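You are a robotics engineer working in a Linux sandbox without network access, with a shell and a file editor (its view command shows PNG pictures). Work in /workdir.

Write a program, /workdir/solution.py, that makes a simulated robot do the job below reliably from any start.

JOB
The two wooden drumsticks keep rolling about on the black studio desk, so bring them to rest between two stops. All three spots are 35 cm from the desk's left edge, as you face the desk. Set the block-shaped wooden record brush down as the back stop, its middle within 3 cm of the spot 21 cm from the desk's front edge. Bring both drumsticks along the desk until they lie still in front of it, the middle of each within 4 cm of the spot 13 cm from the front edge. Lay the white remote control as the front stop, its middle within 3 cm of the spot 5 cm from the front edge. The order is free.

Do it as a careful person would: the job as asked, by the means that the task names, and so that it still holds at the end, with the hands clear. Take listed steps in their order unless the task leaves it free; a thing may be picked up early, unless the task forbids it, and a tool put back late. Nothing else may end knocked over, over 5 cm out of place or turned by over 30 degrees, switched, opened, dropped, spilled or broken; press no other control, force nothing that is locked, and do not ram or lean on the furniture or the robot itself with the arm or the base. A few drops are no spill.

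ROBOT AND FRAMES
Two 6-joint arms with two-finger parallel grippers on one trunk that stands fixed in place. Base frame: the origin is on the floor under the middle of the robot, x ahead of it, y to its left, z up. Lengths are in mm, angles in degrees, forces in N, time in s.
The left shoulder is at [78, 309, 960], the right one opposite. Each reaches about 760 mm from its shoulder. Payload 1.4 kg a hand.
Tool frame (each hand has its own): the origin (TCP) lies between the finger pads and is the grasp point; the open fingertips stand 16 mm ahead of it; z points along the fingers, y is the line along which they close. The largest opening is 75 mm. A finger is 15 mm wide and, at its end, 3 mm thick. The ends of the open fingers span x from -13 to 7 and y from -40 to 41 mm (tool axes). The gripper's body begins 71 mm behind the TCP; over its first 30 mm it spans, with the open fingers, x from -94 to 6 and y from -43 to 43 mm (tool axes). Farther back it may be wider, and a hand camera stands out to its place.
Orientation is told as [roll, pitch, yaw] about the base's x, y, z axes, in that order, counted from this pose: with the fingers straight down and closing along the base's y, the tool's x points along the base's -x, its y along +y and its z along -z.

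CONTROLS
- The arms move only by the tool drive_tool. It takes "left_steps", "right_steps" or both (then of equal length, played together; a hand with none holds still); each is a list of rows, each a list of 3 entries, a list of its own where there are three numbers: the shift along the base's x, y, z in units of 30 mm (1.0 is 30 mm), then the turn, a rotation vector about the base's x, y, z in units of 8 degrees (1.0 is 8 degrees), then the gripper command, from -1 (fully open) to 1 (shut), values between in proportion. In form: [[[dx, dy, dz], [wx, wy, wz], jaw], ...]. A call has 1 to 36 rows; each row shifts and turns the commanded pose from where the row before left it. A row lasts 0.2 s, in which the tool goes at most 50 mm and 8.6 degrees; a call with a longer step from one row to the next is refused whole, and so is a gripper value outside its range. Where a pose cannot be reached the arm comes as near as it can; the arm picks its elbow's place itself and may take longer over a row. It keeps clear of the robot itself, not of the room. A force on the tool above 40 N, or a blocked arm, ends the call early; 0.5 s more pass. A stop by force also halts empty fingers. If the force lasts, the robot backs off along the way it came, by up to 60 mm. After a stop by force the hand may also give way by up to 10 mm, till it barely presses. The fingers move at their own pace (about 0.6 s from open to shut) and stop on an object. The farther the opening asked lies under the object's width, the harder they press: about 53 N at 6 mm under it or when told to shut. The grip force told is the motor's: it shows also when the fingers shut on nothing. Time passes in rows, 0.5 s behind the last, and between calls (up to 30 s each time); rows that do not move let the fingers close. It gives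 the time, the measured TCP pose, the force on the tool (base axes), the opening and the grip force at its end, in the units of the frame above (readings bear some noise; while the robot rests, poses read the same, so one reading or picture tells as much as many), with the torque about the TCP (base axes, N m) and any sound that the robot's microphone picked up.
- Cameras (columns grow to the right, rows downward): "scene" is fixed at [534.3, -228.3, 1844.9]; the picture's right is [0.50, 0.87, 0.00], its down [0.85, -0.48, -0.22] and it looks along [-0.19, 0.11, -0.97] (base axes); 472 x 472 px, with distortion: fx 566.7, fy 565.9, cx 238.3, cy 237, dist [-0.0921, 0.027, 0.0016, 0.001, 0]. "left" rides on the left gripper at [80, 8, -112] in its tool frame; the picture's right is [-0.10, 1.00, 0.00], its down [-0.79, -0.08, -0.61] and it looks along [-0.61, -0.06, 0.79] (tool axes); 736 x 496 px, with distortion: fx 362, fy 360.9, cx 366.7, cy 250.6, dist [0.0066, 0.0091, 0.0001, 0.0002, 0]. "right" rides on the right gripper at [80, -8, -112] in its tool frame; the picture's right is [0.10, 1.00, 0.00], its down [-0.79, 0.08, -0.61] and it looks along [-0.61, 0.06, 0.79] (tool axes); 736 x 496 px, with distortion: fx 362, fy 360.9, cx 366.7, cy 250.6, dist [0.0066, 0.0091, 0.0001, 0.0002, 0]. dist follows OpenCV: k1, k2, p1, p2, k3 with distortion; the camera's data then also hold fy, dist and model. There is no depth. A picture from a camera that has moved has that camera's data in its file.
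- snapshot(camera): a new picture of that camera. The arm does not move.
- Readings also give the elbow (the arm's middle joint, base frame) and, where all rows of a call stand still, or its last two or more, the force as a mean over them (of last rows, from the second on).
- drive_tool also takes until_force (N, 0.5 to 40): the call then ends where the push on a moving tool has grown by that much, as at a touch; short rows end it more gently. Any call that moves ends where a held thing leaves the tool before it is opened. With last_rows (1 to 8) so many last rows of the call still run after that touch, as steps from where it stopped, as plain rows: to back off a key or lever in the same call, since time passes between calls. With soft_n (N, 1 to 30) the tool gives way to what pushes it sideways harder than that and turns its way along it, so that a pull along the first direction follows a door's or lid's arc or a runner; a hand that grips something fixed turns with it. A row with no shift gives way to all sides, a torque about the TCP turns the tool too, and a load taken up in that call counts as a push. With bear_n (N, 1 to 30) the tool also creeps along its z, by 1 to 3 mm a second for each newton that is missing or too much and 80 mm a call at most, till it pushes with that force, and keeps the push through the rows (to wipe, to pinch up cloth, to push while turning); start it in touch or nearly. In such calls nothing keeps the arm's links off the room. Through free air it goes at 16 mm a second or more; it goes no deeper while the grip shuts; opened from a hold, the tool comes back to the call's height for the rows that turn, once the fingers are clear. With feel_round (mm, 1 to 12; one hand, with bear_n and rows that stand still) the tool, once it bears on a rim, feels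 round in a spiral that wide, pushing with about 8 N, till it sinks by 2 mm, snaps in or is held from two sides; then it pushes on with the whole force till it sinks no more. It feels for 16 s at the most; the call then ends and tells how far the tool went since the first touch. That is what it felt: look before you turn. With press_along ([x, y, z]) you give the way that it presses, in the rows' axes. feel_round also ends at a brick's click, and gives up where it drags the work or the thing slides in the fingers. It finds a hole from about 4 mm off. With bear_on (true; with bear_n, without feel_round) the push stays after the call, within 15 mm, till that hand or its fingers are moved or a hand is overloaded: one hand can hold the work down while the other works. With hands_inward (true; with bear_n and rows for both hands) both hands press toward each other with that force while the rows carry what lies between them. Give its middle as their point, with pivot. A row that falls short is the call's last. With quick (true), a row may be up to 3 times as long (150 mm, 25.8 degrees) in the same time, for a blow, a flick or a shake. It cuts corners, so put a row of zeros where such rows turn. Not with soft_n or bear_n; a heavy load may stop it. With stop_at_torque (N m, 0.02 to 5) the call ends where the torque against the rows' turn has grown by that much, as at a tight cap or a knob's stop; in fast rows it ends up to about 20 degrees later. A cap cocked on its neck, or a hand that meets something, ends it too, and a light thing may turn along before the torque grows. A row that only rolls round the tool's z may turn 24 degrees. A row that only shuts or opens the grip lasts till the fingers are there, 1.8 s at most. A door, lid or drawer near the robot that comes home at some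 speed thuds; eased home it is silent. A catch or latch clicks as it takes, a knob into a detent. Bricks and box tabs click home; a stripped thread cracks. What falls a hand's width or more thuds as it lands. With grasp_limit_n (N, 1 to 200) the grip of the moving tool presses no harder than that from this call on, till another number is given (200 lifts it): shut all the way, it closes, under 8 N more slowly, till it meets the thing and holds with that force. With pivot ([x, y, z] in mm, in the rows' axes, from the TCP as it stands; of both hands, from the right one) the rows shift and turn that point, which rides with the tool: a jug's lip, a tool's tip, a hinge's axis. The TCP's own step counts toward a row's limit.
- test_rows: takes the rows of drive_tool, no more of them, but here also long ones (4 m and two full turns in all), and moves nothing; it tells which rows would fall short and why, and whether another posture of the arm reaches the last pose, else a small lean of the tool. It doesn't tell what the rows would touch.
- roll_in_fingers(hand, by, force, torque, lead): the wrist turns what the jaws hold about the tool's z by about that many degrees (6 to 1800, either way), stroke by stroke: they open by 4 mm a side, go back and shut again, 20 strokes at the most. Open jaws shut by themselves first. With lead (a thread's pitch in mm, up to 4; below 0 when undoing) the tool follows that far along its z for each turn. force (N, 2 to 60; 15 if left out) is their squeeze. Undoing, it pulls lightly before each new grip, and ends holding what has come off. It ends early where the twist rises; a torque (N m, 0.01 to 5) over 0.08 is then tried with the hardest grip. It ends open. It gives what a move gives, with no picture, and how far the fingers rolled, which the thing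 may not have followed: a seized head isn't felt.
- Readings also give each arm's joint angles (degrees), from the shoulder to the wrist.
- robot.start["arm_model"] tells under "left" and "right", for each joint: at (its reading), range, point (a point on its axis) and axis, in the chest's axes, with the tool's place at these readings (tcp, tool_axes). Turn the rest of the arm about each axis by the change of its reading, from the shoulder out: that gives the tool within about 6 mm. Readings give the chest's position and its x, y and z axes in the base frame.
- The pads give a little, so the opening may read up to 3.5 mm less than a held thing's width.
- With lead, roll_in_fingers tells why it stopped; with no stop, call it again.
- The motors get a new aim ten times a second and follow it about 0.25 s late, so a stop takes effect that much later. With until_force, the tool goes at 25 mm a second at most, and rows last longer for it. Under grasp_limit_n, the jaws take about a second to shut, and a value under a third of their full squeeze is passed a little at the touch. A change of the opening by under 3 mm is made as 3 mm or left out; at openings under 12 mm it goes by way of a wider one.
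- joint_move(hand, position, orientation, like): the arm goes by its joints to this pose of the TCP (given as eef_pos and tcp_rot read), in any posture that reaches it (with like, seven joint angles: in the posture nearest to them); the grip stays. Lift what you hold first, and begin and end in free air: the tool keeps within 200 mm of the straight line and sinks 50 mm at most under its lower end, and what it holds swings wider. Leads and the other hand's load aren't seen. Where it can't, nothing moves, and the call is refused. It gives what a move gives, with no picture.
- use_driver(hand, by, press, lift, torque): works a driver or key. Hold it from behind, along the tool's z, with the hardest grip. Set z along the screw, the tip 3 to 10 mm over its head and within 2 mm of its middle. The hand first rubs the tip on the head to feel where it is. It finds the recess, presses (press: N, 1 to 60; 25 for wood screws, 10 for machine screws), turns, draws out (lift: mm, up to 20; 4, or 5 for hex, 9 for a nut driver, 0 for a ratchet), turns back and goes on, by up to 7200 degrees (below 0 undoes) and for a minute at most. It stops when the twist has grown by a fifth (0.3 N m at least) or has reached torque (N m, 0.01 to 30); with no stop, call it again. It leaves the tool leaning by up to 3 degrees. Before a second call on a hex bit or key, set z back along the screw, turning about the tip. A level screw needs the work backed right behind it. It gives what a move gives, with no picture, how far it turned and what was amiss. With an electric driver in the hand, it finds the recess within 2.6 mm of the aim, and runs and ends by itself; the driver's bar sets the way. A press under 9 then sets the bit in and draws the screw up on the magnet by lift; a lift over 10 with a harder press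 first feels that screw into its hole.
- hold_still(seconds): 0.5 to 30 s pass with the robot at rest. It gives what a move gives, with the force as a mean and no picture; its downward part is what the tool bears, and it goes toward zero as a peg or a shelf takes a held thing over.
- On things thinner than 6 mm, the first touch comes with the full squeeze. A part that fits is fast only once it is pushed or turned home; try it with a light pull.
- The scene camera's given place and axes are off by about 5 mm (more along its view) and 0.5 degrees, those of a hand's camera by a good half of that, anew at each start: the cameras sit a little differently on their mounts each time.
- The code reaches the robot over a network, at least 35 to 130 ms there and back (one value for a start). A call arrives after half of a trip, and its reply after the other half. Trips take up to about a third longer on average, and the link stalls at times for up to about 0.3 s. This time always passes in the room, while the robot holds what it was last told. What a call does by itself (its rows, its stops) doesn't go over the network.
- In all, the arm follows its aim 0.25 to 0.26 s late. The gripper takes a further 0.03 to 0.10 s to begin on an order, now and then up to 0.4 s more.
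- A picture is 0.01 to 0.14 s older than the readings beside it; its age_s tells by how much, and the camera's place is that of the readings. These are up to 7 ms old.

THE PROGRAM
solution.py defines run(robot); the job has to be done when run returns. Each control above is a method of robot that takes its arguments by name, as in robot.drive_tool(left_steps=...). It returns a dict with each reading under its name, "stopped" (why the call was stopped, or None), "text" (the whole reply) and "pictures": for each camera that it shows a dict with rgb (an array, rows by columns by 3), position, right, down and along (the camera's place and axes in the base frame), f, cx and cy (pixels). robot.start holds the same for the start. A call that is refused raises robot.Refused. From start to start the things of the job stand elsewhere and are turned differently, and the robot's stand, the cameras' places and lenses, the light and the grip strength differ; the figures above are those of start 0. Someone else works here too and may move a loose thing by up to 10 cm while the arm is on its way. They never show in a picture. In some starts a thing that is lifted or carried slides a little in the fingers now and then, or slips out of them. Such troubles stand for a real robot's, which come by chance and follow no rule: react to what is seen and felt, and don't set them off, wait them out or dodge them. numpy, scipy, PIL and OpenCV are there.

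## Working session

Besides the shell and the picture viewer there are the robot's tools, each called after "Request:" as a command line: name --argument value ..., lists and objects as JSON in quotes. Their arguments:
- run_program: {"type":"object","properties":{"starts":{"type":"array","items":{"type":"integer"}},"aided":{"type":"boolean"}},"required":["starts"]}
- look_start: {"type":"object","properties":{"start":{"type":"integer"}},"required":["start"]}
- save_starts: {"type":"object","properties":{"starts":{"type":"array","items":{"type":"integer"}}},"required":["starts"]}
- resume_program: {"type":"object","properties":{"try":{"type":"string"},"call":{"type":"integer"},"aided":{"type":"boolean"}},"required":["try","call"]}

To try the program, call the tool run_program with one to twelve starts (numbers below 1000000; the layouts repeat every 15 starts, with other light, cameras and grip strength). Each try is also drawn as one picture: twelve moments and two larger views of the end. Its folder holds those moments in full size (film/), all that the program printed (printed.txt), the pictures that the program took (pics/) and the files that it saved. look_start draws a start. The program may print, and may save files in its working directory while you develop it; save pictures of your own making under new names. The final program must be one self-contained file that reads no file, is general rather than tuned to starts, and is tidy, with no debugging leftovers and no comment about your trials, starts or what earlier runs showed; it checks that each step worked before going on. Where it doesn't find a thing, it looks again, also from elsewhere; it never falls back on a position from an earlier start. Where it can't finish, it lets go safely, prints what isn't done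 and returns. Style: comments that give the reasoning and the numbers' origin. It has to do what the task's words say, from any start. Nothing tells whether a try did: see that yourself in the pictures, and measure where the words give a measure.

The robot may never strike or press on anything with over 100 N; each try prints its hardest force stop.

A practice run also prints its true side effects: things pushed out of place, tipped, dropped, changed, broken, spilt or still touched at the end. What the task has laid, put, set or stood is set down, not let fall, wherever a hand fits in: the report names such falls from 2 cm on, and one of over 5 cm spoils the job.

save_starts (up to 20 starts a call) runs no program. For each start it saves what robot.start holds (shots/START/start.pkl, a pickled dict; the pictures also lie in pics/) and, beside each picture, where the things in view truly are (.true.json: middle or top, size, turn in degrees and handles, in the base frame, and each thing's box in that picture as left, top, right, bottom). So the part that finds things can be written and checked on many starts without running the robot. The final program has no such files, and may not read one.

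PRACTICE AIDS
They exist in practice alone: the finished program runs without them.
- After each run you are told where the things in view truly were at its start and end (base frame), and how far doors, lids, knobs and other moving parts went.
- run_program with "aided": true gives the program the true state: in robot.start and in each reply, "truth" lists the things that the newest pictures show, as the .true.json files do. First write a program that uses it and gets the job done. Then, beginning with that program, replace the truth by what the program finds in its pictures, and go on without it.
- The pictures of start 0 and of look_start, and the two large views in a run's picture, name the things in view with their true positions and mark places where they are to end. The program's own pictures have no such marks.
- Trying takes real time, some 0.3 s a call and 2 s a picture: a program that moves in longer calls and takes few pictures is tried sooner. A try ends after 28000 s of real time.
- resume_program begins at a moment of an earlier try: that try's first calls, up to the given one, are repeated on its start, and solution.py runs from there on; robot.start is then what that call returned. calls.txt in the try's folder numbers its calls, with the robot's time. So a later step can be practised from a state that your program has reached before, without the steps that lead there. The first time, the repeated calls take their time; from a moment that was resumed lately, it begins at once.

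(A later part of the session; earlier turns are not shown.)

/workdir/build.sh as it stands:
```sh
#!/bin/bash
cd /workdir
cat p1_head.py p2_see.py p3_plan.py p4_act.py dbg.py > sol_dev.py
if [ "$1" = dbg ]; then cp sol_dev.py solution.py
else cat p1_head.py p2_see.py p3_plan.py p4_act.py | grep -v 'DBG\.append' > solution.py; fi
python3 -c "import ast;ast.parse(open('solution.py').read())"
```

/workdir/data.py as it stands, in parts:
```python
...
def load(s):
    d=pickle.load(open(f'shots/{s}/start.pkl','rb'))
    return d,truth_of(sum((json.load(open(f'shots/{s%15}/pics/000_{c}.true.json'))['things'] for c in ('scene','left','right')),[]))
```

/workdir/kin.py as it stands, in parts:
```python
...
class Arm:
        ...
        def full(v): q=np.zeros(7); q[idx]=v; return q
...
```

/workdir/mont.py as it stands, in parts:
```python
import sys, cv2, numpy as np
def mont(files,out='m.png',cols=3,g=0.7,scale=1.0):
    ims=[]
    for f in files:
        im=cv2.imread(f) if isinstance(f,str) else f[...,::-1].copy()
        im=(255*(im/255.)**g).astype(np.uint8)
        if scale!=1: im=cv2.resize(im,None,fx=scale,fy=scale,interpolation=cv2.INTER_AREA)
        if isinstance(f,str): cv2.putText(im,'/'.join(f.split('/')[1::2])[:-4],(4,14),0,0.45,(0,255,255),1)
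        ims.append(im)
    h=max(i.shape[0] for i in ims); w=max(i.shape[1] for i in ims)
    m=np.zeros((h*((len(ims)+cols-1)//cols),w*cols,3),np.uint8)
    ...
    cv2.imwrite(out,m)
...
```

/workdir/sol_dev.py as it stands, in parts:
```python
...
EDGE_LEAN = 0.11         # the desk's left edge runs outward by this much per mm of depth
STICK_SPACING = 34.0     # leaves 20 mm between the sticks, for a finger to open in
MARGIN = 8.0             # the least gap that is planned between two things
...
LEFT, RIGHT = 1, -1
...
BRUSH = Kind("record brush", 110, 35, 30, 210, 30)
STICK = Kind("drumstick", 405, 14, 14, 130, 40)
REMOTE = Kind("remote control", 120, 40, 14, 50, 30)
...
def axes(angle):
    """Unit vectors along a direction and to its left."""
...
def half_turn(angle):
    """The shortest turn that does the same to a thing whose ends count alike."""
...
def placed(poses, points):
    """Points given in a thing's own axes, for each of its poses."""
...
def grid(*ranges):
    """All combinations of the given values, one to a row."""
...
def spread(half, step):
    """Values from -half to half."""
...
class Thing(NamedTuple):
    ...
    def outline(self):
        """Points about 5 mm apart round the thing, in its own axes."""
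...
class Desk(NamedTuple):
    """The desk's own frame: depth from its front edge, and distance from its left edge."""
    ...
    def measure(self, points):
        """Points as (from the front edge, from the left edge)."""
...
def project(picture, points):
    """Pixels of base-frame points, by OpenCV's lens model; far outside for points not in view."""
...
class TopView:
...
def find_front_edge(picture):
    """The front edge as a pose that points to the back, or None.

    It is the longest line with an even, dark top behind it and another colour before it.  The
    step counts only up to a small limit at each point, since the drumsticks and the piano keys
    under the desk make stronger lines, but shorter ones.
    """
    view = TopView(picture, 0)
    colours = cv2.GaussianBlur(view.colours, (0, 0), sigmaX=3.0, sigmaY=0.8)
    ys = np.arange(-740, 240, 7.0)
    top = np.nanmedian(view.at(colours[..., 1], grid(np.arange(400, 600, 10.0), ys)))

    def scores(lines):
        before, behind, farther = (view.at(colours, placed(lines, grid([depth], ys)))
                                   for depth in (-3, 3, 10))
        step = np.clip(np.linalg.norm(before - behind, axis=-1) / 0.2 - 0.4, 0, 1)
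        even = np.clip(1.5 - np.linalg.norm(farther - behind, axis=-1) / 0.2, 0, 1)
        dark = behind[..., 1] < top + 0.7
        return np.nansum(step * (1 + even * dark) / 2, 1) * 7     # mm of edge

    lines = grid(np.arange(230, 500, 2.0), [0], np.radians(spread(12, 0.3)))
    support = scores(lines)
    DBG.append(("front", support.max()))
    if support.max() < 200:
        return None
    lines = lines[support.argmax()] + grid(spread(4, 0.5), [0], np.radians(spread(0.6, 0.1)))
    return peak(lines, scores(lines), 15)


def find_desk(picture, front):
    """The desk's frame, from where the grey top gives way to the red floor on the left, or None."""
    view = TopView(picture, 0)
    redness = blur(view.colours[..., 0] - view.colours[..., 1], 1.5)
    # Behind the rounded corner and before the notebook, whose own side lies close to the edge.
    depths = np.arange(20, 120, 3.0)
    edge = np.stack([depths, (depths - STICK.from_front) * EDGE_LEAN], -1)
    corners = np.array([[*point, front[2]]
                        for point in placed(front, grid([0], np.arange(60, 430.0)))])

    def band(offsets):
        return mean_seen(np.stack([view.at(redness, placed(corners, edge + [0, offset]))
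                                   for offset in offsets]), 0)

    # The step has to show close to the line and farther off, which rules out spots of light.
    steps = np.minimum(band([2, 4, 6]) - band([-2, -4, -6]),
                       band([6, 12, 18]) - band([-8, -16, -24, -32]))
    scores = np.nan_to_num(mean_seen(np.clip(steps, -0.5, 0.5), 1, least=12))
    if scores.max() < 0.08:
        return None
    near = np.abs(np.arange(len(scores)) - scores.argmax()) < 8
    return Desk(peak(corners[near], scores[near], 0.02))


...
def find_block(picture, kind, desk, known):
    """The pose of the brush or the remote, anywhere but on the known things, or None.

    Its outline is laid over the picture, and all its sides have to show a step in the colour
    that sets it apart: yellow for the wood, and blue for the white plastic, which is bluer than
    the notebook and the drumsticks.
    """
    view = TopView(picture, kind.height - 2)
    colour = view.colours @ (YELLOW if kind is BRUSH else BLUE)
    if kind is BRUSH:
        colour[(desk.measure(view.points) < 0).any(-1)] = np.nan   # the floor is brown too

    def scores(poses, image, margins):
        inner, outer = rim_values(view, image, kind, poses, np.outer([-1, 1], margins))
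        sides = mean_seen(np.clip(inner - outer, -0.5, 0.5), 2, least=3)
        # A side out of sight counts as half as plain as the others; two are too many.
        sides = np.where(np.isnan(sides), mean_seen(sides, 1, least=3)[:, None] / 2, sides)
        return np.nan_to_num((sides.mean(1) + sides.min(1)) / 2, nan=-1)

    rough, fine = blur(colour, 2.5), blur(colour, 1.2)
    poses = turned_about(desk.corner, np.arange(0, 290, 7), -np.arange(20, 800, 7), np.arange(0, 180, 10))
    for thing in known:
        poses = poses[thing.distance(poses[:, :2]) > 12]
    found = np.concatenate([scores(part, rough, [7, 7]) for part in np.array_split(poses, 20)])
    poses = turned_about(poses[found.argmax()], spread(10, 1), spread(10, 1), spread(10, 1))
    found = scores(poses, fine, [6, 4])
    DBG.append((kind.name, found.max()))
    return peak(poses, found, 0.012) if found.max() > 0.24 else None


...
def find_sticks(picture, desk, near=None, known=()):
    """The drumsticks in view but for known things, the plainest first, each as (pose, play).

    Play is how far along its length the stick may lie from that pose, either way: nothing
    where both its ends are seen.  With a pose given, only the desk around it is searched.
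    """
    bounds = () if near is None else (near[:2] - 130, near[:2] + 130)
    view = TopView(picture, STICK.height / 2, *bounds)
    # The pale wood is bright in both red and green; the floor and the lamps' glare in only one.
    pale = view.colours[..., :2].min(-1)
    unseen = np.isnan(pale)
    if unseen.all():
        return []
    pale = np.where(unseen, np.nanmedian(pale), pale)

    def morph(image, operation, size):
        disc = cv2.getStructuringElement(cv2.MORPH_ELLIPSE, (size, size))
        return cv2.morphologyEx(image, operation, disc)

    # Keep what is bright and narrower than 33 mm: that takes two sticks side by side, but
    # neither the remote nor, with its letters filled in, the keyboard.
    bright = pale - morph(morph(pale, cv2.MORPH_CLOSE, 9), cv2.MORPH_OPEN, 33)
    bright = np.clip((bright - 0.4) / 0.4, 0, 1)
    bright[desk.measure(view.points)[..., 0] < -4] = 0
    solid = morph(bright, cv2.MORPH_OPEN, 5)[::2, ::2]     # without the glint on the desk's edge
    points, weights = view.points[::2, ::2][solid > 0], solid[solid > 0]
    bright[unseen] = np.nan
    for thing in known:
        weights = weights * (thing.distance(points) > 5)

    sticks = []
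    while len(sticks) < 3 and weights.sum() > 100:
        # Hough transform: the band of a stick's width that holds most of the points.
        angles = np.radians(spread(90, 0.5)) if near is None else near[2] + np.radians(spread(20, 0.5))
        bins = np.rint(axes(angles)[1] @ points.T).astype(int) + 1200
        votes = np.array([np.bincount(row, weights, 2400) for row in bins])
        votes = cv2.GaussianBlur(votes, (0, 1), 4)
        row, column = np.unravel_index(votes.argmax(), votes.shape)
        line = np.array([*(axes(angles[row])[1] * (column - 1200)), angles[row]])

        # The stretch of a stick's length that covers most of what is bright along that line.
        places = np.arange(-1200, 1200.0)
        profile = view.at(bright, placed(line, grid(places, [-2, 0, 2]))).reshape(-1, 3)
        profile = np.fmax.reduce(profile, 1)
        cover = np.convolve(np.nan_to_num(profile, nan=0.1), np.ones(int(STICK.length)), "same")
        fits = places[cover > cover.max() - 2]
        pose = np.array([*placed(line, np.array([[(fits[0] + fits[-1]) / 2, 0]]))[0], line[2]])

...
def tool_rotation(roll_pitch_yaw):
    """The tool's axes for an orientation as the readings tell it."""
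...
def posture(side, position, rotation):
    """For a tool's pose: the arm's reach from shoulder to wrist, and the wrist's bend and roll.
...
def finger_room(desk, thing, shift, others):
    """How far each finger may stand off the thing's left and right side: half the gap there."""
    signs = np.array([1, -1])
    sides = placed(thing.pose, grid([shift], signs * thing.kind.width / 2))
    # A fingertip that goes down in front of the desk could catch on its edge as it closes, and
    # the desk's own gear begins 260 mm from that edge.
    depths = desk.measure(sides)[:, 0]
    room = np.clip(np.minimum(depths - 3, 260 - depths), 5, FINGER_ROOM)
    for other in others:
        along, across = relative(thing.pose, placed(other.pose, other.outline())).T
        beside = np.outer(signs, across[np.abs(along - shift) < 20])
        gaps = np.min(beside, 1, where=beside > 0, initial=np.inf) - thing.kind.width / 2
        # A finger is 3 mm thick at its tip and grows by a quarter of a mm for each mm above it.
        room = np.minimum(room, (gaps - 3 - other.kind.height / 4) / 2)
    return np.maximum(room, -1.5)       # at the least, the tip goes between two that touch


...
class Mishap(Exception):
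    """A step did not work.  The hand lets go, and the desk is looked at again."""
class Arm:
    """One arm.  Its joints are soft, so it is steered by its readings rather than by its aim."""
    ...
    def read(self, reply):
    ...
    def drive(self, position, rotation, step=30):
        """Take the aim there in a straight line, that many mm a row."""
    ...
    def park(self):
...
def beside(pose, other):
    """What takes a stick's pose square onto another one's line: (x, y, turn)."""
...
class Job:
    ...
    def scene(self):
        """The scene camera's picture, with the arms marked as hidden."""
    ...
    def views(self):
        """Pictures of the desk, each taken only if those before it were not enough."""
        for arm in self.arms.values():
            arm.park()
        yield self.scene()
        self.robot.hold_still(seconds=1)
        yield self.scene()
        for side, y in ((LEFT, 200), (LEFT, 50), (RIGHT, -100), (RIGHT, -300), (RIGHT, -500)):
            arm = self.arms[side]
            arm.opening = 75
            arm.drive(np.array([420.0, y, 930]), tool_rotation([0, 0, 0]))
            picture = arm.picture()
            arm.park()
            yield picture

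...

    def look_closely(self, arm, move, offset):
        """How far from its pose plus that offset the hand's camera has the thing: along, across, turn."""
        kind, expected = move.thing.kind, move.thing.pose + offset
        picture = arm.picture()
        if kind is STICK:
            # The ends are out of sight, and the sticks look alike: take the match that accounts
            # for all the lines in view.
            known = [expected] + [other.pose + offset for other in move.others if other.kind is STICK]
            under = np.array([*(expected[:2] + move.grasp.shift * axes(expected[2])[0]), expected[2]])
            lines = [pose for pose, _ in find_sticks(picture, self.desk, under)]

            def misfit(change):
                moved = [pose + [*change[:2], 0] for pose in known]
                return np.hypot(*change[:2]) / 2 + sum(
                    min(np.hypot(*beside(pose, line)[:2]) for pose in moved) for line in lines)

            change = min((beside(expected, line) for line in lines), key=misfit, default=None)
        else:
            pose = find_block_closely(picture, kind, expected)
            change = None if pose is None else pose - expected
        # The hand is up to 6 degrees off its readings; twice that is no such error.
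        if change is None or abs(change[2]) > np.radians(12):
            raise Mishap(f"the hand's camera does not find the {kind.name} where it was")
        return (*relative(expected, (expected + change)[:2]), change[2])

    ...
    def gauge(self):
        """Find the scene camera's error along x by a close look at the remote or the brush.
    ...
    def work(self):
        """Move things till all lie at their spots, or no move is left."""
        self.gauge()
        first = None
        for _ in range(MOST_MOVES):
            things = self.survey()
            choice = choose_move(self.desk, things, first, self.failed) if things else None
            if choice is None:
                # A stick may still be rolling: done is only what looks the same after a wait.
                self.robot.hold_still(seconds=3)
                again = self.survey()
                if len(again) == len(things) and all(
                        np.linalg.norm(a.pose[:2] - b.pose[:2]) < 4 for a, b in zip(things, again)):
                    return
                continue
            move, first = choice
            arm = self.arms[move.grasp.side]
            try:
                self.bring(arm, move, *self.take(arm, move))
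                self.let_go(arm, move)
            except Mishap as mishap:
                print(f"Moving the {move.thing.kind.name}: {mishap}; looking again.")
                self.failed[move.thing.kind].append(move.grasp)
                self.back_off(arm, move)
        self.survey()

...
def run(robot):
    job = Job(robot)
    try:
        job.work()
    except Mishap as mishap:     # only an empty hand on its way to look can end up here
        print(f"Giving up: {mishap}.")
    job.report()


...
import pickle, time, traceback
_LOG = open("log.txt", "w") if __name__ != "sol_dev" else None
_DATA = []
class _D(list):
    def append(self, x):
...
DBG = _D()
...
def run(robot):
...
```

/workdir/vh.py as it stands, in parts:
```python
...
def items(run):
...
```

View /workdir/m.png

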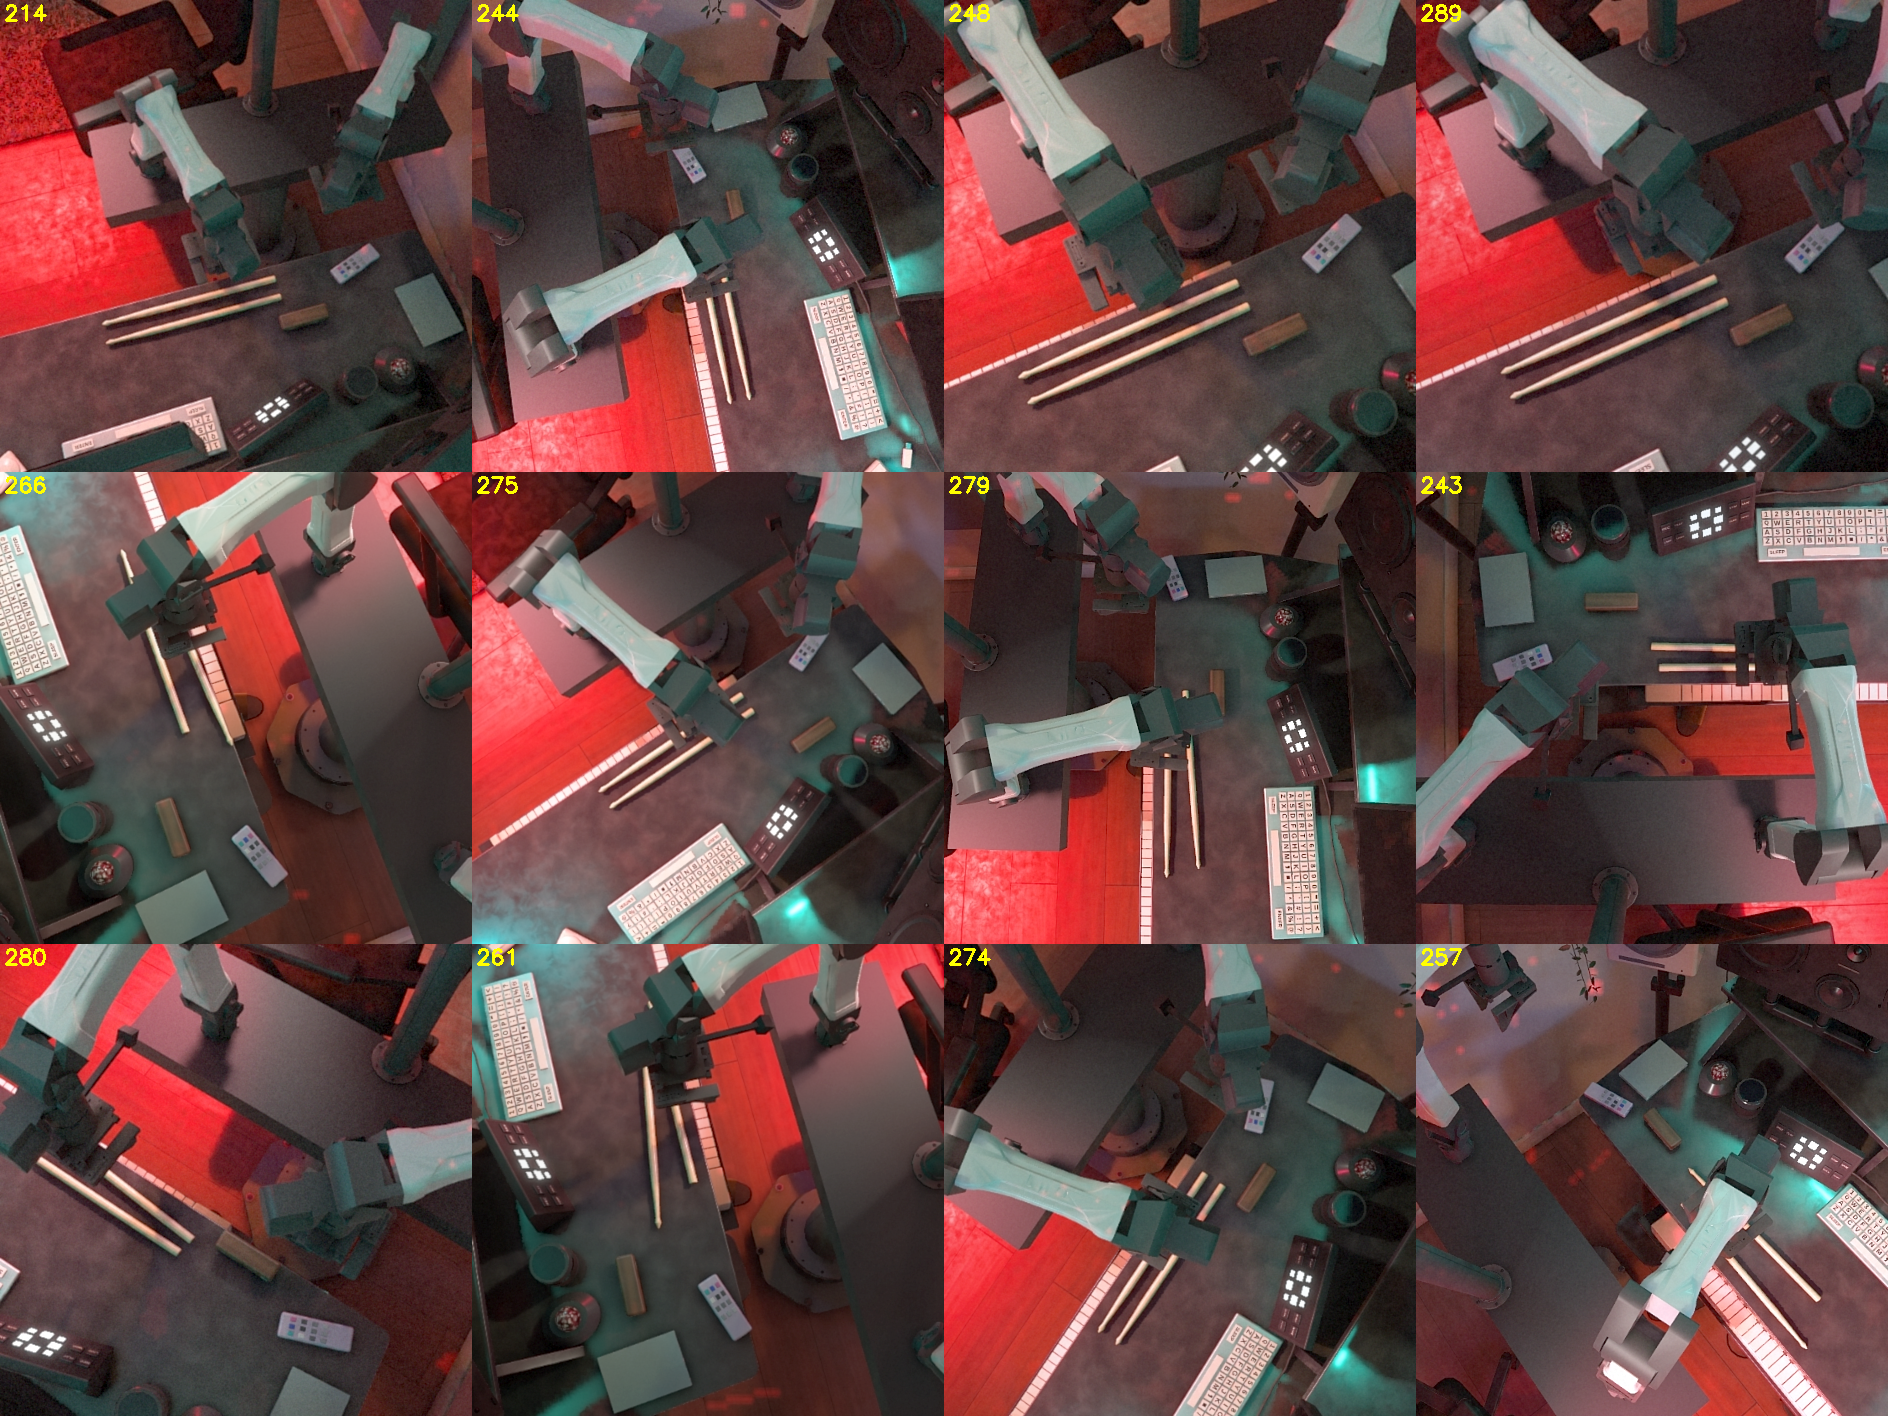

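```bash
cd /workdir
cat > t_vis.py <<'E'
import sys,os,pickle,numpy as np,cv2; from data import *; import sol_dev as S
class R: pass
def parked(d):
    r=R(); r.start=d; arms={}
    for side in (1,-1):
        a=S.Arm(r,side); a.position,a.rotation=a.parking; a.elbow=np.array([-12,258,1203.]) if side==1 else np.array([-5,-235,1205.]); arms[side]=a
    r.snapshot=lambda camera:d
    j=S.Job(r); j.arms=arms; return j.scene()
def vis(p,pts,z):
    q=S.project(p,np.c_[pts,np.full(len(pts),780+z)]); H,W=p['rgb'].shape[:2]
    ins=(q[:,0]>=0)&(q[:,0]<W-1)&(q[:,1]>=0)&(q[:,1]<H-1); qq=q.astype(int).clip(0,W-1)
    return round(ins.mean(),2),round((ins&~p['hidden'][qq[:,1],qq[:,0]]).mean(),2)
if __name__=='__main__':
  E=[]
  for s in sorted(map(int,os.listdir('shots'))):
    d,T=load(s); p=parked(d); dy=T['dy']; E.append(p['position'])
    P=lambda t:np.array([t[0],t[1],np.radians(t[2])])
    o=lambda k,t:S.placed(P(t),S.Thing(k,None).outline()*1.0+np.sign(S.Thing(k,None).outline())*6)
    v={'edge':vis(p,S.grid(np.arange(371,471,5),[296+dy+10]),0),'rem':vis(p,o(S.REMOTE,T['remote']),14),'bru':vis(p,o(S.BRUSH,T['brush']),30),
       's0':vis(p,o(S.STICK,T['sticks'][0]),7),'s1':vis(p,o(S.STICK,T['sticks'][1]),7),'goal':vis(p,S.grid(np.arange(370,590,10),np.arange(-270,170,10)+dy),7)}
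    bad={k:tuple(map(float,x)) for k,x in v.items() if x[1]<1}
    if bad and s>=int(sys.argv[1]): print(s,np.round(p['position']),bad)
  E=np.array(E); print(len(E),E.min(0),E.max(0))
E
python3 t_vis.py 0; python3 - <<'E'
import pickle
D=pickle.load(open('/workdir/runs/014_start192/data.pkl','rb'))
E
grep -m3 -A20 STOP runs/013_start192/log.txt | grep elbow | tail -2
```

```text
34 [ 593. -128. 1728.] {'edge': (0.2, 0.2)}
43 [ 555.  270. 1803.] {'edge': (0.55, 0.55)}
49 [ 670. -159. 1701.] {'edge': (0.0, 0.0)}
248 [ 539. -258. 1737.] {'edge': (0.0, 0.0)}
258 [ 550.   61. 1755.] {'edge': (0.95, 0.95)}
263 [ 578. -109. 1729.] {'edge': (0.55, 0.55)}
278 [ 559.  -95. 1733.] {'edge': (0.85, 0.85)}
280 [ 514.   37. 1752.] {'s0': (0.95, 0.95)}
289 [ 530. -257. 1741.] {'edge': (0.0, 0.0)}
175 [  56.8 -553.8 1628.6] [ 827.2  270.5 2068.6]
left_elbow: [198.1, 178.8, 1167.1]
right_elbow: [17.0, -260.1, 1212.0]
```

```bash
cd /workdir && cp sol_dev.py sol_old.py && sed -i 's/__name__ != "sol_dev"/not __name__.startswith("sol_")/' sol_old.py dbg.py && python3 - <<'E'
s=open('p2_see.py').read()
old=s[s.index("    # The pale wood is bright in both"):s.index("    for thing in known:\n        weights")]
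new='''    # The pale wood is bright in both red and green; the floor and the lamps' glare in only one.
    pale = view.colours[..., :2].min(-1)
    # Piano keys show in front of the desk, and a computer keyboard lies behind its free part.
    depth = desk.measure(view.points)[..., 0]
    unseen = np.isnan(pale) | (depth < -3) | (depth > FREE_DEPTH - 10)
    if unseen.all():
        return []
    pale = np.where(unseen, np.median(pale[~unseen]), pale)

    def morph(image, operation, size):
        disc = cv2.getStructuringElement(cv2.MORPH_ELLIPSE, (size, size))
        return cv2.morphologyEx(image, operation, disc)

    # Keep what is bright and narrower than 35 mm: that takes two sticks side by side, but not the
    # remote, once its keys are filled in.
    bright = pale - morph(morph(pale, cv2.MORPH_CLOSE, 7), cv2.MORPH_OPEN, 35)
    bright = np.clip((bright - 0.4) / 0.4, 0, 1)
    solid = morph(bright, cv2.MORPH_OPEN, 5)[::2, ::2]     # without the glint on the desk's edge
    points, weights = view.points[::2, ::2][solid > 0], solid[solid > 0]
    bright[unseen] = np.nan
'''
s=s.replace(old,new)
s=s.replace('''        votes = cv2.GaussianBlur(votes, (0, 1), 4)
''','''        votes = cv2.GaussianBlur(votes, (0, 1), 4)
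        # One of its sides has to be clear, or it would run aslant over two sticks that touch.
        votes -= np.minimum(np.roll(votes, STICK.width, 1), np.roll(votes, -STICK.width, 1))
''')
s=s.replace('''    DBG.append(("front", support.max()))
''','''    DBG.append(("front", support.max()))
''')
s=s.replace('''    if scores.max() < 0.08:
''','''    DBG.append(("left", scores.max()))
    if scores.max() < 0.08:
''')
open('p2_see.py','w').write(s)
s=open('p1_head.py').read()
s=s.replace('''STICK_SPACING = 34.0 ''','''FREE_DEPTH = 260.0       # the desk's own gear begins this far from its front edge
STICK_SPACING = 34.0 ''')
open('p1_head.py','w').write(s)
s=open('p3_plan.py').read()
s=s.replace('''    # A fingertip that goes down in front of the desk could catch on its edge as it closes, and
    # the desk's own gear begins 260 mm from that edge.
''','''    # A fingertip that goes down in front of the desk could catch on its edge as it closes.
''').replace("260 - depths","FREE_DEPTH - depths")
open('p3_plan.py','w').write(s)

s=open('p4_act.py').read()
old=s[s.index("        for side, y in ((LEFT, 200)"):s.index("    def look_closely")]
new='''        # From this height a hand's camera takes in 600 mm of the desk's width.
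        for side, y in ((LEFT, 240), (LEFT, 150), (RIGHT, -150), (RIGHT, -350)):
            arm = self.arms[side]
            arm.opening = 75
            arm.drive(np.array([380.0, y, 970]), tool_rotation([0, -5, 0]))
            picture = arm.picture()
            arm.park()
            yield picture

    def measure_desk(self):
        """Find the desk's frame.  Its left edge may lie outside the scene camera's picture."""
        front = None
        for picture in self.views():
            if front is None:
                first, front = picture, find_front_edge(picture)
            desk = None if front is None else find_desk(picture, front)
            if desk is not None:
                # Two cameras disagree by some 10 mm; the remote, where both see it, tells how.
                poses = [find_block(view, REMOTE, desk, []) for view in (first, picture)]
                shift = 0 if any(pose is None for pose in poses) else poses[0][1] - poses[1][1]
                return Desk(desk.corner + [0, shift, 0])
        raise Mishap("the desk's edges are not found")

    def survey(self):
        """The things that can be found, in the job's order: brush, sticks from the back, remote."""
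        blocks, sticks = {}, []
        for picture in self.views():
            for kind in (REMOTE, BRUSH):      # in this order, since the remote could pass for both
                if kind not in blocks:
                    pose = find_block(picture, kind, self.desk, blocks.values())
                    if pose is not None:
                        blocks[kind] = Thing(kind, pose)
            found = [pose for pose, play in find_sticks(picture, self.desk) if play < 15][:2]
            sticks = max(sticks, found, key=len)
            if len(sticks) == 2 and len(blocks) == 2:
                break
        things = [*blocks.values(), *(Thing(STICK, pose) for pose in sticks)]
        things.sort(key=lambda thing: (-thing.kind.from_front, -thing.pose[0]))
        self.things = [Thing(kind, np.array([*pose[:2], pose[2] % np.pi])) for kind, pose in things]
        return self.things

'''
s=s.replace(old,new)
s=s.replace('''        self.gauge()
        first = None''','''        self.desk = self.measure_desk()
        self.gauge()
        first = None''')
s=s.replace("     # only an empty hand on its way to look can end up here","     # raised only while looking, so both hands are empty")
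open('p4_act.py','w').write(s)
E
./build.sh dbg; python3 - <<'E'
import sol_dev as S, numpy as np
for side,y in ((1,240),(1,150),(-1,-150),(-1,-350)): print(np.round(S.posture(side,np.array([380.,y,970]),S.tool_rotation([0,-5,0]))))
E
cat > t_reg.py <<'E'
# regression: find_sticks old against new on all stored pictures
import glob,sys,numpy as np,sol_dev as S,sol_old as O
from vh import items
from multiprocessing import Pool
np.set_printoptions(precision=1,suppress=True,linewidth=200)
def one(run):
    out=[];n=0
    for cam,c,pic,fn,a,r in items(run):
        if fn!='find_sticks' or (cam=='scene' and c%3): continue
        n+=1; desk=S.Desk(*a[0]); A=O.find_sticks(pic,desk,*a[1:]); S.DBG.clear(); B=S.find_sticks(pic,desk,*a[1:])
        bad=len(A)!=len(B)
        for p,pl in A:
            d=[(np.hypot(*S.beside(q,p)[:2]),abs(np.degrees(S.half_turn(p[2]-q[2]))),np.linalg.norm(p[:2]-q[:2]) if pl<6 and cam=='scene' else 0) for q,_ in B]
            if not d or (np.array(min(d))>[1.5,0.8,4]).any(): bad=True
        f=lambda L:[(*np.round([p[0],p[1],np.degrees(p[2])],1).tolist(),float(pl)) for p,pl in L]
        if bad: out.append(f'{run[5:]} {cam} #{c} {f(A)} -> {f(B)} {[round(v) for _,v in S.DBG]}')
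    return out,n
if __name__=='__main__':
    with Pool(2) as P: R=P.map(one,sorted(glob.glob('runs/01[0-9]*')),1)
    for o,_ in R:
        for l in o: print(l)
    print(sum(n for _,n in R))
E
time python3 t_reg.py | cut -c1-250
```

```text
[415.  85.  10.]
[436.  88.  23.]
[436.  88.  23.]
[413.  85.   8.]
010_start120 scene #66 [(385.5, -324.5, -90.2, 10.5)] -> [(385.5, -324.5, -90.2, 10.5), (498.4, -61.0, -90.0, 5.0)] [241, 151]
010_start120 scene #111 [(497.3, -42.5, -90.0, 17.5)] -> [(497.9, -46.5, -89.8, 12.5), (458.8, -229.0, -90.1, 6.0)] [318, 152, 17]
010_start121 scene #30 [(423.2, -280.9, 89.1, 9.5), (385.9, -244.1, -89.6, 3.5)] -> [(385.9, -245.1, -89.6, 3.5), (427.2, -279.9, 87.6, 11.0)] [246, 274, 78, 26]
010_start122 hand #67 [(380.8, -272.9, 89.5, 102.0), (489.2, -68.3, 85.5, 11.5)] -> [(380.9, -272.5, 89.5, 102.0), (487.4, -67.6, 86.2, 11.5)] [199, 74]
010_start124 hand #68 [(385.2, -269.4, 85.2, 102.0)] -> [(385.1, -269.3, 85.3, 102.0), (507.8, -78.2, 84.9, 10.5)] [173, 80]
011_start128 hand #81 [(383.9, -270.4, 87.8, 103.5)] -> [(383.9, -270.4, 87.8, 103.0), (505.7, -66.5, 86.6, 10.5)] [200, 66]
011_start128 hand #84 [(384.6, -271.2, 87.7, 103.0)] -> [(384.5, -271.7, 87.7, 102.5), (510.5, -70.8, 85.0, 10.5)] [201, 64]
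011_start128 scene #93 [(492.8, -56.3, 89.6, 9.0)] -> [(492.9, -56.3, 89.6, 9.0), (458.1, -296.5, -89.7, 2.5)] [381, 151, 17]
011_start129 hand #40 [(438.3, -231.0, 98.7, 102.0), (389.4, -239.1, 93.4, 95.5)] -> [(438.3, -231.0, 98.7, 102.0), (393.1, -289.0, 94.4, 146.5)] [188, 115]
011_start129 scene #87 [(379.9, -288.3, 89.8, 11.0)] -> [(379.9, -288.3, 89.9, 11.0), (480.6, -23.6, -89.8, 24.0)] [235, 151, 17]
011_start129 scene #126 [] -> [(489.1, -44.0, -89.7, 3.0)] [150, 126, 15]
011_start130 hand #46 [(429.0, -319.7, 91.8, 102.5), (381.6, -323.3, 86.5, 98.5)] -> [(429.0, -319.3, 91.8, 102.5), (379.2, -375.9, 87.4, 151.5)] [194, 113]
011_start130 hand #87 [(480.3, -77.1, 93.0, 102.5), (389.8, -324.2, 87.4, 10.5)] -> [(480.4, -77.1, 93.0, 102.5), (387.7, -324.2, 86.9, 10.5)] [185, 65, 39]
011_start131 scene #51 [(373.6, -243.8, -86.9, 5.0), (435.3, -300.5, -88.3, 3.5)] -> [(373.4, -245.7, -86.8, 4.0), (437.7, -307.5, -89.6, 10.5)] [215, 204, 31]
011_start133 hand #79 [(389.1, -269.9, 87.4, 102.5), (512.7, -51.1, 84.6, 13.5)] -> [(389.1, -269.9, 87.5, 103.0), (514.4, -52.8, 84.1, 12.0)] [208, 83]
011_start133 hand #82 [(388.2, -270.7, 87.4, 102.0), (527.7, -61.7, 79.7, 11.0)] -> [(388.0, -271.2, 87.5, 102.0), (530.7, -63.6, 78.4, 10.5)] [197, 72]
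011_start140 hand #112 [(480.3, -34.2, 89.3, 103.0), (369.3, -116.3, 89.2, 174.0)] -> [(480.4, -34.0, 89.3, 103.0)] [187, 57]
011_start141 hand #92 [(381.6, -265.0, 90.9, 102.0), (481.9, -63.9, 94.1, 10.5)] -> [(381.6, -265.5, 91.0, 101.5), (484.0, -64.1, 93.4, 10.5)] [212, 95]
012_start156 scene #30 [(381.6, -307.0, -90.1, 11.0), (436.0, -238.1, 81.7, 11.0)] -> [(381.4, -307.5, -90.0, 10.5), (435.8, -237.4, 82.7, 10.5)] [234, 221, 38]
012_start156 hand #63 [(381.6, -267.3, 91.0, 103.0), (477.4, -64.2, 93.7, 11.0)] -> [(381.6, -266.6, 91.0, 103.0), (479.1, -65.0, 93.1, 10.5)] [205, 92]
012_start156 hand #66 [(383.1, -267.6, 90.8, 102.5), (482.9, -66.6, 92.2, 10.5)] -> [(383.1, -267.9, 90.8, 102.5), (484.4, -66.8, 91.6, 10.5)] [199, 85]
012_start157 scene #120 [(493.5, -85.5, 88.6, 11.5)] -> [(497.6, -94.2, -89.6, 4.5)] [184, 135]
012_start157 scene #150 [(498.1, -94.7, -89.5, 3.0), (461.1, -99.0, 89.6, 5.0)] -> [(498.2, -94.2, -89.5, 3.5), (461.1, -105.0, -90.3, 11.0)] [427, 272, 38]
013_start192 hand #133 [(384.4, -313.9, 87.6, 102.5), (515.7, -124.9, 88.8, 10.5)] -> [(384.1, -313.9, 87.7, 103.0), (518.3, -126.1, 87.5, 10.5)] [178, 75]
014_start192 hand #72 [(384.8, -314.7, 87.5, 102.5), (516.3, -124.7, 88.0, 10.5)] -> [(384.5, -314.7, 87.6, 102.5), (517.5, -124.9, 87.2, 10.5)] [186, 90]
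430
real	2m28.366s
user	4m19.791s
sys	0m20.252s
```

```bash
cd /workdir && cat > t_reg2.py <<'E'
import glob,sys,re,numpy as np,sol_dev as S,sol_old as O
from vh import items
from multiprocessing import Pool
np.set_printoptions(precision=1,suppress=True,linewidth=200)
def one(run):
    T={}
    for l in open(run+'/log.txt'):
        m=re.match(r'  #(\d+) snap',l)
        if m: T[int(m[1])]=[np.array([float(a),float(b),np.radians(float(c))]) for a,b,c in re.findall(r'drum\[(-?\d+), (-?\d+), \d+\](\d+)',l)]
    rows={0:[],1:[]}
    for cam,c,pic,fn,a,r in items(run):
        if fn!='find_sticks' or cam!='scene' or c<12 or c%2 or not T[c]: continue
        desk=S.Desk(*a[0])
        for k,M in enumerate((O,S)):
            for p,pl in M.find_sticks(pic,desk):
                t=min(T[c],key=lambda t:np.hypot(*S.beside(t,p)[:2])); b=S.beside(t,p)
                rows[k].append([b[0],p[1]-t[1] if pl<6 else np.nan,np.degrees(b[2]),c,pl])
    out=[]
    for k in (0,1):
        R=np.array(rows[k]); R[:,:3]-=np.nanmedian(R[:,:3],0); out.append(R)
    return run,out
if __name__=='__main__':
    with Pool(2) as P: R=P.map(one,sorted(glob.glob('runs/01[0-9]*')),1)
    for k in (0,1):
        A=np.concatenate([o[k] for _,o in R]); print(len(A),np.nanstd(A[:,:3],0),np.nanpercentile(abs(A[:,:3]),99,0))
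        for run,o in R:
            for r in o[k]:
                if abs(r[0])>3 or abs(r[1])>8 or abs(r[2])>1.5: print('  ',run[5:],r)
E
time python3 t_reg2.py
```

```text
665 [1.  1.3 0.3] [2.6 4.3 0.8]
   010_start121 [ 3.1  2.   0.4 92.   3.5]
   011_start133 [-10.2   0.5   4.1 110.    3.5]
   012_start157 [ -4.2   nan  -2.2 120.   11.5]
   013_start176 [ 3.4  nan  1.4 50.  11. ]
667 [0.9 1.3 0.3] [2.7 3.8 0.8]
   010_start121 [ 3.2  nan -1.9 30.  11. ]
   013_start176 [ 3.8  nan  1.5 50.  11. ]
   013_start176 [ 3.9  nan  1.1 52.  11. ]
real	3m13.069s
user	5m41.783s
sys	0m26.008s
```

```bash
cd /workdir && cat > t_gap.py <<'E'
import glob,numpy as np,cv2,sol_dev as S
from vh import items
np.set_printoptions(precision=1,suppress=True,linewidth=200)
for run in sorted(glob.glob('runs/01[0-3]*'))[::4]:
    cam,c,pic,fn,a,r=next(x for x in items(run) if x[3]=='find_sticks'); desk=S.Desk(*a[0])
    st=sorted([p for p,_ in S.find_sticks(pic,desk)],key=lambda p:p[0]); rear=st[1]
    def mask(p,w):
        m=np.zeros(pic['rgb'].shape[:2],np.uint8); o=S.placed(p,S.grid(S.spread(212,10),[-w,w]))
        cv2.fillConvexPoly(m,cv2.convexHull(S.project(pic,np.c_[o,np.full(len(o),787)]).astype(np.int32)),1); return m
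    base=cv2.inpaint(pic['rgb'],mask(st[0],13),3,cv2.INPAINT_TELEA); line=[]
    for gap in (0,2,4,6,7,8,9,10,12):
        d=S.axes(rear[2])[1]*(14+gap); d*=np.sign(d[0]); q=S.project(pic,np.array([[*rear[:2],787],[*(rear[:2]+d),787]]))
        M=np.float32([[1,0,q[1,0]-q[0,0]],[0,1,q[1,1]-q[0,1]]])
        im=np.maximum(base,cv2.warpAffine(base*mask(rear,12)[...,None],M,base.shape[1::-1]))
        F=S.find_sticks({**pic,'rgb':im},desk)
        line.append(f"{gap}:"+'/'.join(f"{S.beside(rear,p)[0]:.0f},{np.degrees(S.beside(rear,p)[2]):.1f},{pl:.0f}" for p,pl in sorted(F,key=lambda f:f[0][0])))
    print(run[9:],'  '.join(line))
E
python3 t_gap.py > a1.txt &
cat > t_crop.py <<'E'
import os,numpy as np,cv2,sol_dev as S; from data import *; from t_vis import parked
true=[];false=[]
for s in sorted(map(int,os.listdir('shots')))[::2]+[49,289,43,263]:
    d,T=load(s); p=parked(d); f=S.find_front_edge(p); S.DBG.clear(); desk=S.find_desk(p,f); true.append((round(float(S.DBG[-1][1]),2),s))
    if s in (34,49,248,289,43,263,258,278): print(s,true[-1],desk and desk.corner)
    for k in (0,25,70):
        o=np.array([[300,296+T['dy']-k-12,780],[720,296+T['dy']-k+30,780],[720,600,780],[300,600,780.]])
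        h=p['hidden'].astype(np.uint8); cv2.fillConvexPoly(h,cv2.convexHull(S.project(p,o).astype(np.int32)),1)
        S.DBG.clear(); r=S.find_desk({**p,'hidden':h>0},f); false.append((round(float(S.DBG[-1][1]),2),s,k,r and round(r.corner[1]-T['dy'])))
print(sorted(true)[:16]); print(sorted(false)[::-1][:16])
E
python3 t_crop.py; wait; cat a1.txt; for s in 207 214 266; do python3 t_scene.py $s $((s+1)) | head -1; done
```

```text
34 (0.48, 34) [349.6 294.    0. ]
263 (0.48, 263) [349.6 292.8   0. ]
289 (0.01, 289) None
49 (0.31, 49) [344.8 292.6   0. ]
289 (0.01, 289) None
43 (0.44, 43) [354.9 294.1   0. ]
263 (0.48, 263) [349.6 292.8   0. ]
[(0.01, 289), (0.01, 289), (0.07, 58), (0.1, 50), (0.12, 245), (0.13, 215), (0.17, 60), (0.19, 257), (0.21, 68), (0.21, 287), (0.22, 273), (0.24, 249), (0.27, 16), (0.27, 38), (0.29, 251), (0.29, 279)]
[(0.5, 243, 0, 287), (0.48, 227, 0, 286), (0.47, 297, 0, 285), (0.45, 221, 0, 279), (0.44, 237, 0, 285), (0.44, 217, 0, 280), (0.44, 22, 0, 282), (0.41, 277, 0, 284), (0.41, 205, 0, 284), (0.41, 26, 0, 279), (0.4, 40, 0, 284), (0.39, 247, 0, 285), (0.39, 219, 0, 286), (0.37, 253, 0, 286), (0.37, 46, 0, 285), (0.35, 52, 0, 284)]
start120 0:0,-0.0,5/14,0.0,4  2:-1,-0.1,5/15,0.2,4  4:-1,0.2,5/17,0.3,4  6:-2,0.4,6/18,0.4,4  7:-2,0.4,6/20,0.4,4  8:-1,0.3,6/21,0.4,4  9:-1,0.2,6/22,0.4,4  10:-1,0.1,6/23,0.3,4  12:-1,0.2,6/25,0.3,4
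start124 0:-2,0.5,4/12,0.6,3  2:-1,0.1,4/15,0.4,3  4:-1,0.1,4/17,0.2,2  6:-2,0.2,4/19,0.3,2  7:-2,0.3,4/20,0.4,2  8:-1,0.2,4/21,0.3,2  9:-1,0.1,4/22,0.2,2  10:-1,0.1,4/23,0.3,2  12:-0,0.0,4/25,0.3,2
start128 0:-1,0.1,2/13,0.2,3  2:-1,0.1,2/15,0.3,3  4:-1,0.0,2/17,0.2,3  6:-2,0.2,2/19,0.3,3  7:-2,0.2,2/20,0.3,3  8:-1,0.1,2/21,0.3,4  9:-1,0.1,2/22,0.3,4  10:-1,0.1,2/23,0.3,3  12:-1,0.0,2/25,0.3,3
start132 0:1,0.0,2/15,0.1,3  2:-0,-0.1,2/15,-0.1,2  4:-1,-0.2,2/17,-0.1,2  6:-1,-0.3,2/19,-0.1,2  7:-1,-0.2,2/20,-0.1,2  8:-1,-0.2,2/21,-0.1,2  9:-0,-0.1,2/23,-0.0,2  10:-0,-0.1,2/24,-0.0,2  12:-0,-0.2,3/26,-0.0,2
start140 0:-2,0.1,2/12,0.0,2  2:-1,0.0,2/15,0.0,2  4:-1,0.1,2/17,-0.0,2  6:-2,0.1,2/19,-0.0,2  7:-1,0.1,2/20,-0.1,3  8:-1,0.1,2/21,-0.1,3  9:-1,0.1,2/22,-0.1,2  10:-1,0.0,2/23,-0.1,3  12:-0,0.0,2/25,-0.1,3
start157 0:2,0.0,2/15,-0.0,2  2:-0,0.0,2/15,0.0,2  4:-0,0.1,2/18,-0.0,2  6:  7:-0,0.1,2/21,-0.1,2  8:-0,0.1,2/22,-0.1,2  9:-0,0.0,2/23,-0.1,2  10:-0,0.0,2/24,-0.1,2  12:0,-0.0,3/26,-0.1,2
start187 0:1,-0.0,2/15,0.1,2  2:-0,0.1,2/15,0.3,2  4:-1,0.1,2/17,0.2,2  6:-1,0.2,2/19,0.3,2  7:-1,0.2,2/20,0.3,2  8:-1,0.1,2/21,0.3,2  9:-1,0.1,2/23,0.3,2  10:-0,0.1,2/24,0.3,2  12:-0,0.0,2/26,0.3,3
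med [-2.2  2.5 -0.  -0.4  2.5 -0.3 -4.3  3.1 -0.8 -5.   6.3 -0.5]
214 [-3.1  5.8  0.1 -1.4  6.5 -0.5 -4.5 11.1 -0.7 -5.3 11.1 -0.5] 2 [2, 2] [777.12, 0.36, 0.4, 0.41, 440.37, 416.6, 65.06, 11.43]
266 [ -1.2   0.5  -0.5   0.5   1.3  -0.4  -2.3   0.4  -0.3 -13.2 190.3   0.2] 2 [2, 10] [509.5, 0.49, 0.44, 0.45, 304.32, 187.75, 27.84]
```

```bash
cd /workdir && sed -i 's/cv2.MORPH_CLOSE, 7), cv2.MORPH_OPEN, 35)/cv2.MORPH_CLOSE, 5), cv2.MORPH_OPEN, 37)/; s/narrower than 35 mm/narrower than 37 mm/' p2_see.py && ./build.sh dbg && sed -i 's/for gap in (0,2,4,6,7,8,9,10,12)/for gap in (3,4,5,6,7,8)/; s/\[::4\]/[::2]/' t_gap.py && (python3 t_gap.py > a1.txt &) ; sed -i 's/print(sorted(true)\[:16\]); print(sorted(false)\[::-1\]\[:16\])/print([f for f in sorted(false)[::-1] if f[2] or f[3] and abs(f[3]-296)>20][:24])/; s/\[::2\]+/[1::2]+/' t_crop.py; python3 t_crop.py; cat a1.txt; python3 t_reg2.py
```

```text
43 (0.44, 43) [354.9 294.1   0. ]
49 (0.31, 49) [344.8 292.6   0. ]
248 (0.01, 248) None
258 (0.44, 258) [353.  296.7   0. ]
278 (0.46, 278) [343.5 283.    0. ]
49 (0.31, 49) [344.8 292.6   0. ]
289 (0.01, 289) None
43 (0.44, 43) [354.9 294.1   0. ]
263 (0.48, 263) [349.6 292.8   0. ]
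[(0.4, 254, 0, 273), (0.21, 35, 0, 275), (0.2, 244, 70, 204), (0.2, 244, 25, 204), (0.2, 244, 0, 204), (0.09, 236, 70, 134), (0.09, 236, 25, 134), (0.09, 236, 0, 134), (0.07, 222, 25, None), (0.07, 212, 70, None), (0.07, 212, 25, None), (0.07, 3, 25, None), (0.06, 61, 70, None), (0.06, 61, 25, None), (0.06, 21, 70, None), (0.06, 21, 25, None), (0.06, 9, 70, None), (0.06, 9, 25, None), (0.05, 220, 25, None), (0.05, 216, 70, None), (0.05, 208, 70, None), (0.05, 59, 25, None), (0.05, 7, 70, None), (0.05, 7, 25, None)]
start120 3:-1,0.1,6/16,0.4,4  4:-1,0.1,6/17,0.3,4  5:-1,0.2,6/18,0.3,4  6:-1,0.2,6/19,0.4,4  7:-1,0.3,6/20,0.4,4  8:-1,0.2,6/21,0.3,4
start122 3:-0,0.0,4/17,-0.1,3  4:-0,-0.0,4/18,-0.1,4  5:-1,-0.0,4/19,-0.1,3  6:-1,-0.1,4/19,-0.2,4  7:-0,-0.1,4/21,-0.2,3  8:-0,-0.1,4/22,-0.1,3
start124 3:-1,-0.2,4/16,0.0,3  4:-1,-0.2,4/17,0.0,2  5:-1,-0.1,4/18,-0.0,2  6:-1,-0.1,4/19,0.0,2  7:-1,-0.0,4/20,0.0,2  8:-1,-0.1,4/21,0.1,2
start126 3:-0,-0.2,4/16,-0.4,2  4:-1,-0.3,4/17,-0.4,2  5:-1,-0.3,3/18,-0.5,2  6:-1,-0.4,3/19,-0.5,2  7:-1,-0.3,4/20,-0.4,2  8:-1,-0.3,4/21,-0.4,2
start128 3:-1,-0.0,2/16,0.2,3  4:-1,-0.0,2/17,0.2,3  5:-1,0.0,2/18,0.2,3  6:-1,0.1,2/19,0.2,3  7:-1,0.1,2/20,0.2,3  8:-1,0.1,2/21,0.2,3
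start130 3:-1,0.3,4/16,0.2,3  4:-1,0.4,4/17,0.2,3  5:-2,0.5,4/18,0.2,3  6:-2,0.4,4/18,0.2,2  7:-1,0.4,4/20,0.2,3  8:-1,0.4,4/21,0.1,3
start132 3:-0,-0.2,2/16,-0.1,2  4:-0,-0.2,2/18,-0.1,2  5:-1,-0.2,2/18,-0.1,2  6:-1,-0.2,2/19,-0.1,2  7:-0,-0.2,2/20,-0.1,2  8:-0,-0.1,2/22,-0.0,2
start134 3:-1,-0.0,4/16,-0.1,2  4:-1,-0.0,4/17,-0.1,2  5:-1,-0.0,4/18,-0.1,2  6:-1,-0.0,4/19,-0.1,2  7:-1,-0.1,4/20,-0.1,2  8:-1,-0.1,4/21,-0.1,2
start140 3:-1,0.0,2/16,-0.0,2  4:-1,0.1,2/17,-0.1,2  5:-1,0.1,2/18,-0.0,2  6:-1,0.1,2/19,-0.1,2  7:-1,0.1,2/20,-0.1,2  8:-1,0.1,2/21,-0.1,2
start155 3:-1,0.1,2/16,0.0,2  4:-1,0.1,2/17,0.0,2  5:-1,0.2,2/18,0.0,2  6:-1,0.2,2/19,0.1,2  7:-1,0.1,2/20,0.0,2  8:-1,0.1,2/21,0.0,2
start157 3:0,0.0,2/17,-0.1,2  4:-0,0.0,2/18,-0.1,2  5:-0,0.1,2/19,-0.1,2  6:-0,0.1,2/20,-0.1,2  7:-0,0.0,2/21,-0.1,2  8:-0,0.0,2/22,-0.1,2
start172 3:-0,0.0,2/17,0.1,3  4:-0,0.0,2/18,0.1,3  5:-0,0.0,2/19,0.1,3  6:-1,0.0,2/20,0.1,3  7:-0,0.0,2/21,0.1,3  8:-0,-0.0,2/22,0.2,3
start187 3:-0,-0.0,2/17,0.3,2  4:-0,0.0,2/18,0.2,2  5:-1,0.1,2/18,0.2,2  6:-1,0.1,2/19,0.3,2  7:-1,0.1,2/21,0.3,2  8:-0,0.1,2/22,0.2,2
start192 3:-0,-0.2,2/16,-0.5,2  4:-1,-0.2,2/17,-0.4,2  5:-1,-0.3,2/18,-0.5,2  6:-1,-0.3,2/19,-0.5,2  7:-1,-0.3,2/20,-0.5,2  8:-1,-0.3,2/21,-0.5,2
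665 [1.  1.3 0.3] [2.6 4.3 0.8]
   010_start121 [ 3.1  2.   0.4 92.   3.5]
   011_start133 [-10.2   0.5   4.1 110.    3.5]
   012_start157 [ -4.2   nan  -2.2 120.   11.5]
   013_start176 [ 3.4  nan  1.4 50.  11. ]
673 [ 1.  10.   0.3] [3.2 3.9 1.6]
   010_start121 [ 3.2  nan -1.8 30.  11. ]
   010_start121 [ 3.6  nan  2.  54.  20. ]
   010_start124 [ 2.6  nan  1.7 44.  11.5]
   010_start124 [-5.5  nan -1.6 44.  14. ]
   010_start124 [ 2.8  nan  1.9 46.  12.5]
   011_start128 [ 5.8  nan  3.  48.  14.5]
   011_start138 [  5.7 228.1   1.8  52.    4. ]
   013_start176 [ 4.3  nan  1.9 50.  11. ]
   013_start176 [ 4.   nan  1.2 52.  11. ]
   013_start187 [-3.3  nan  0.1 32.  11. ]
   013_start187 [-3.   nan -0.1 54.  11. ]
```

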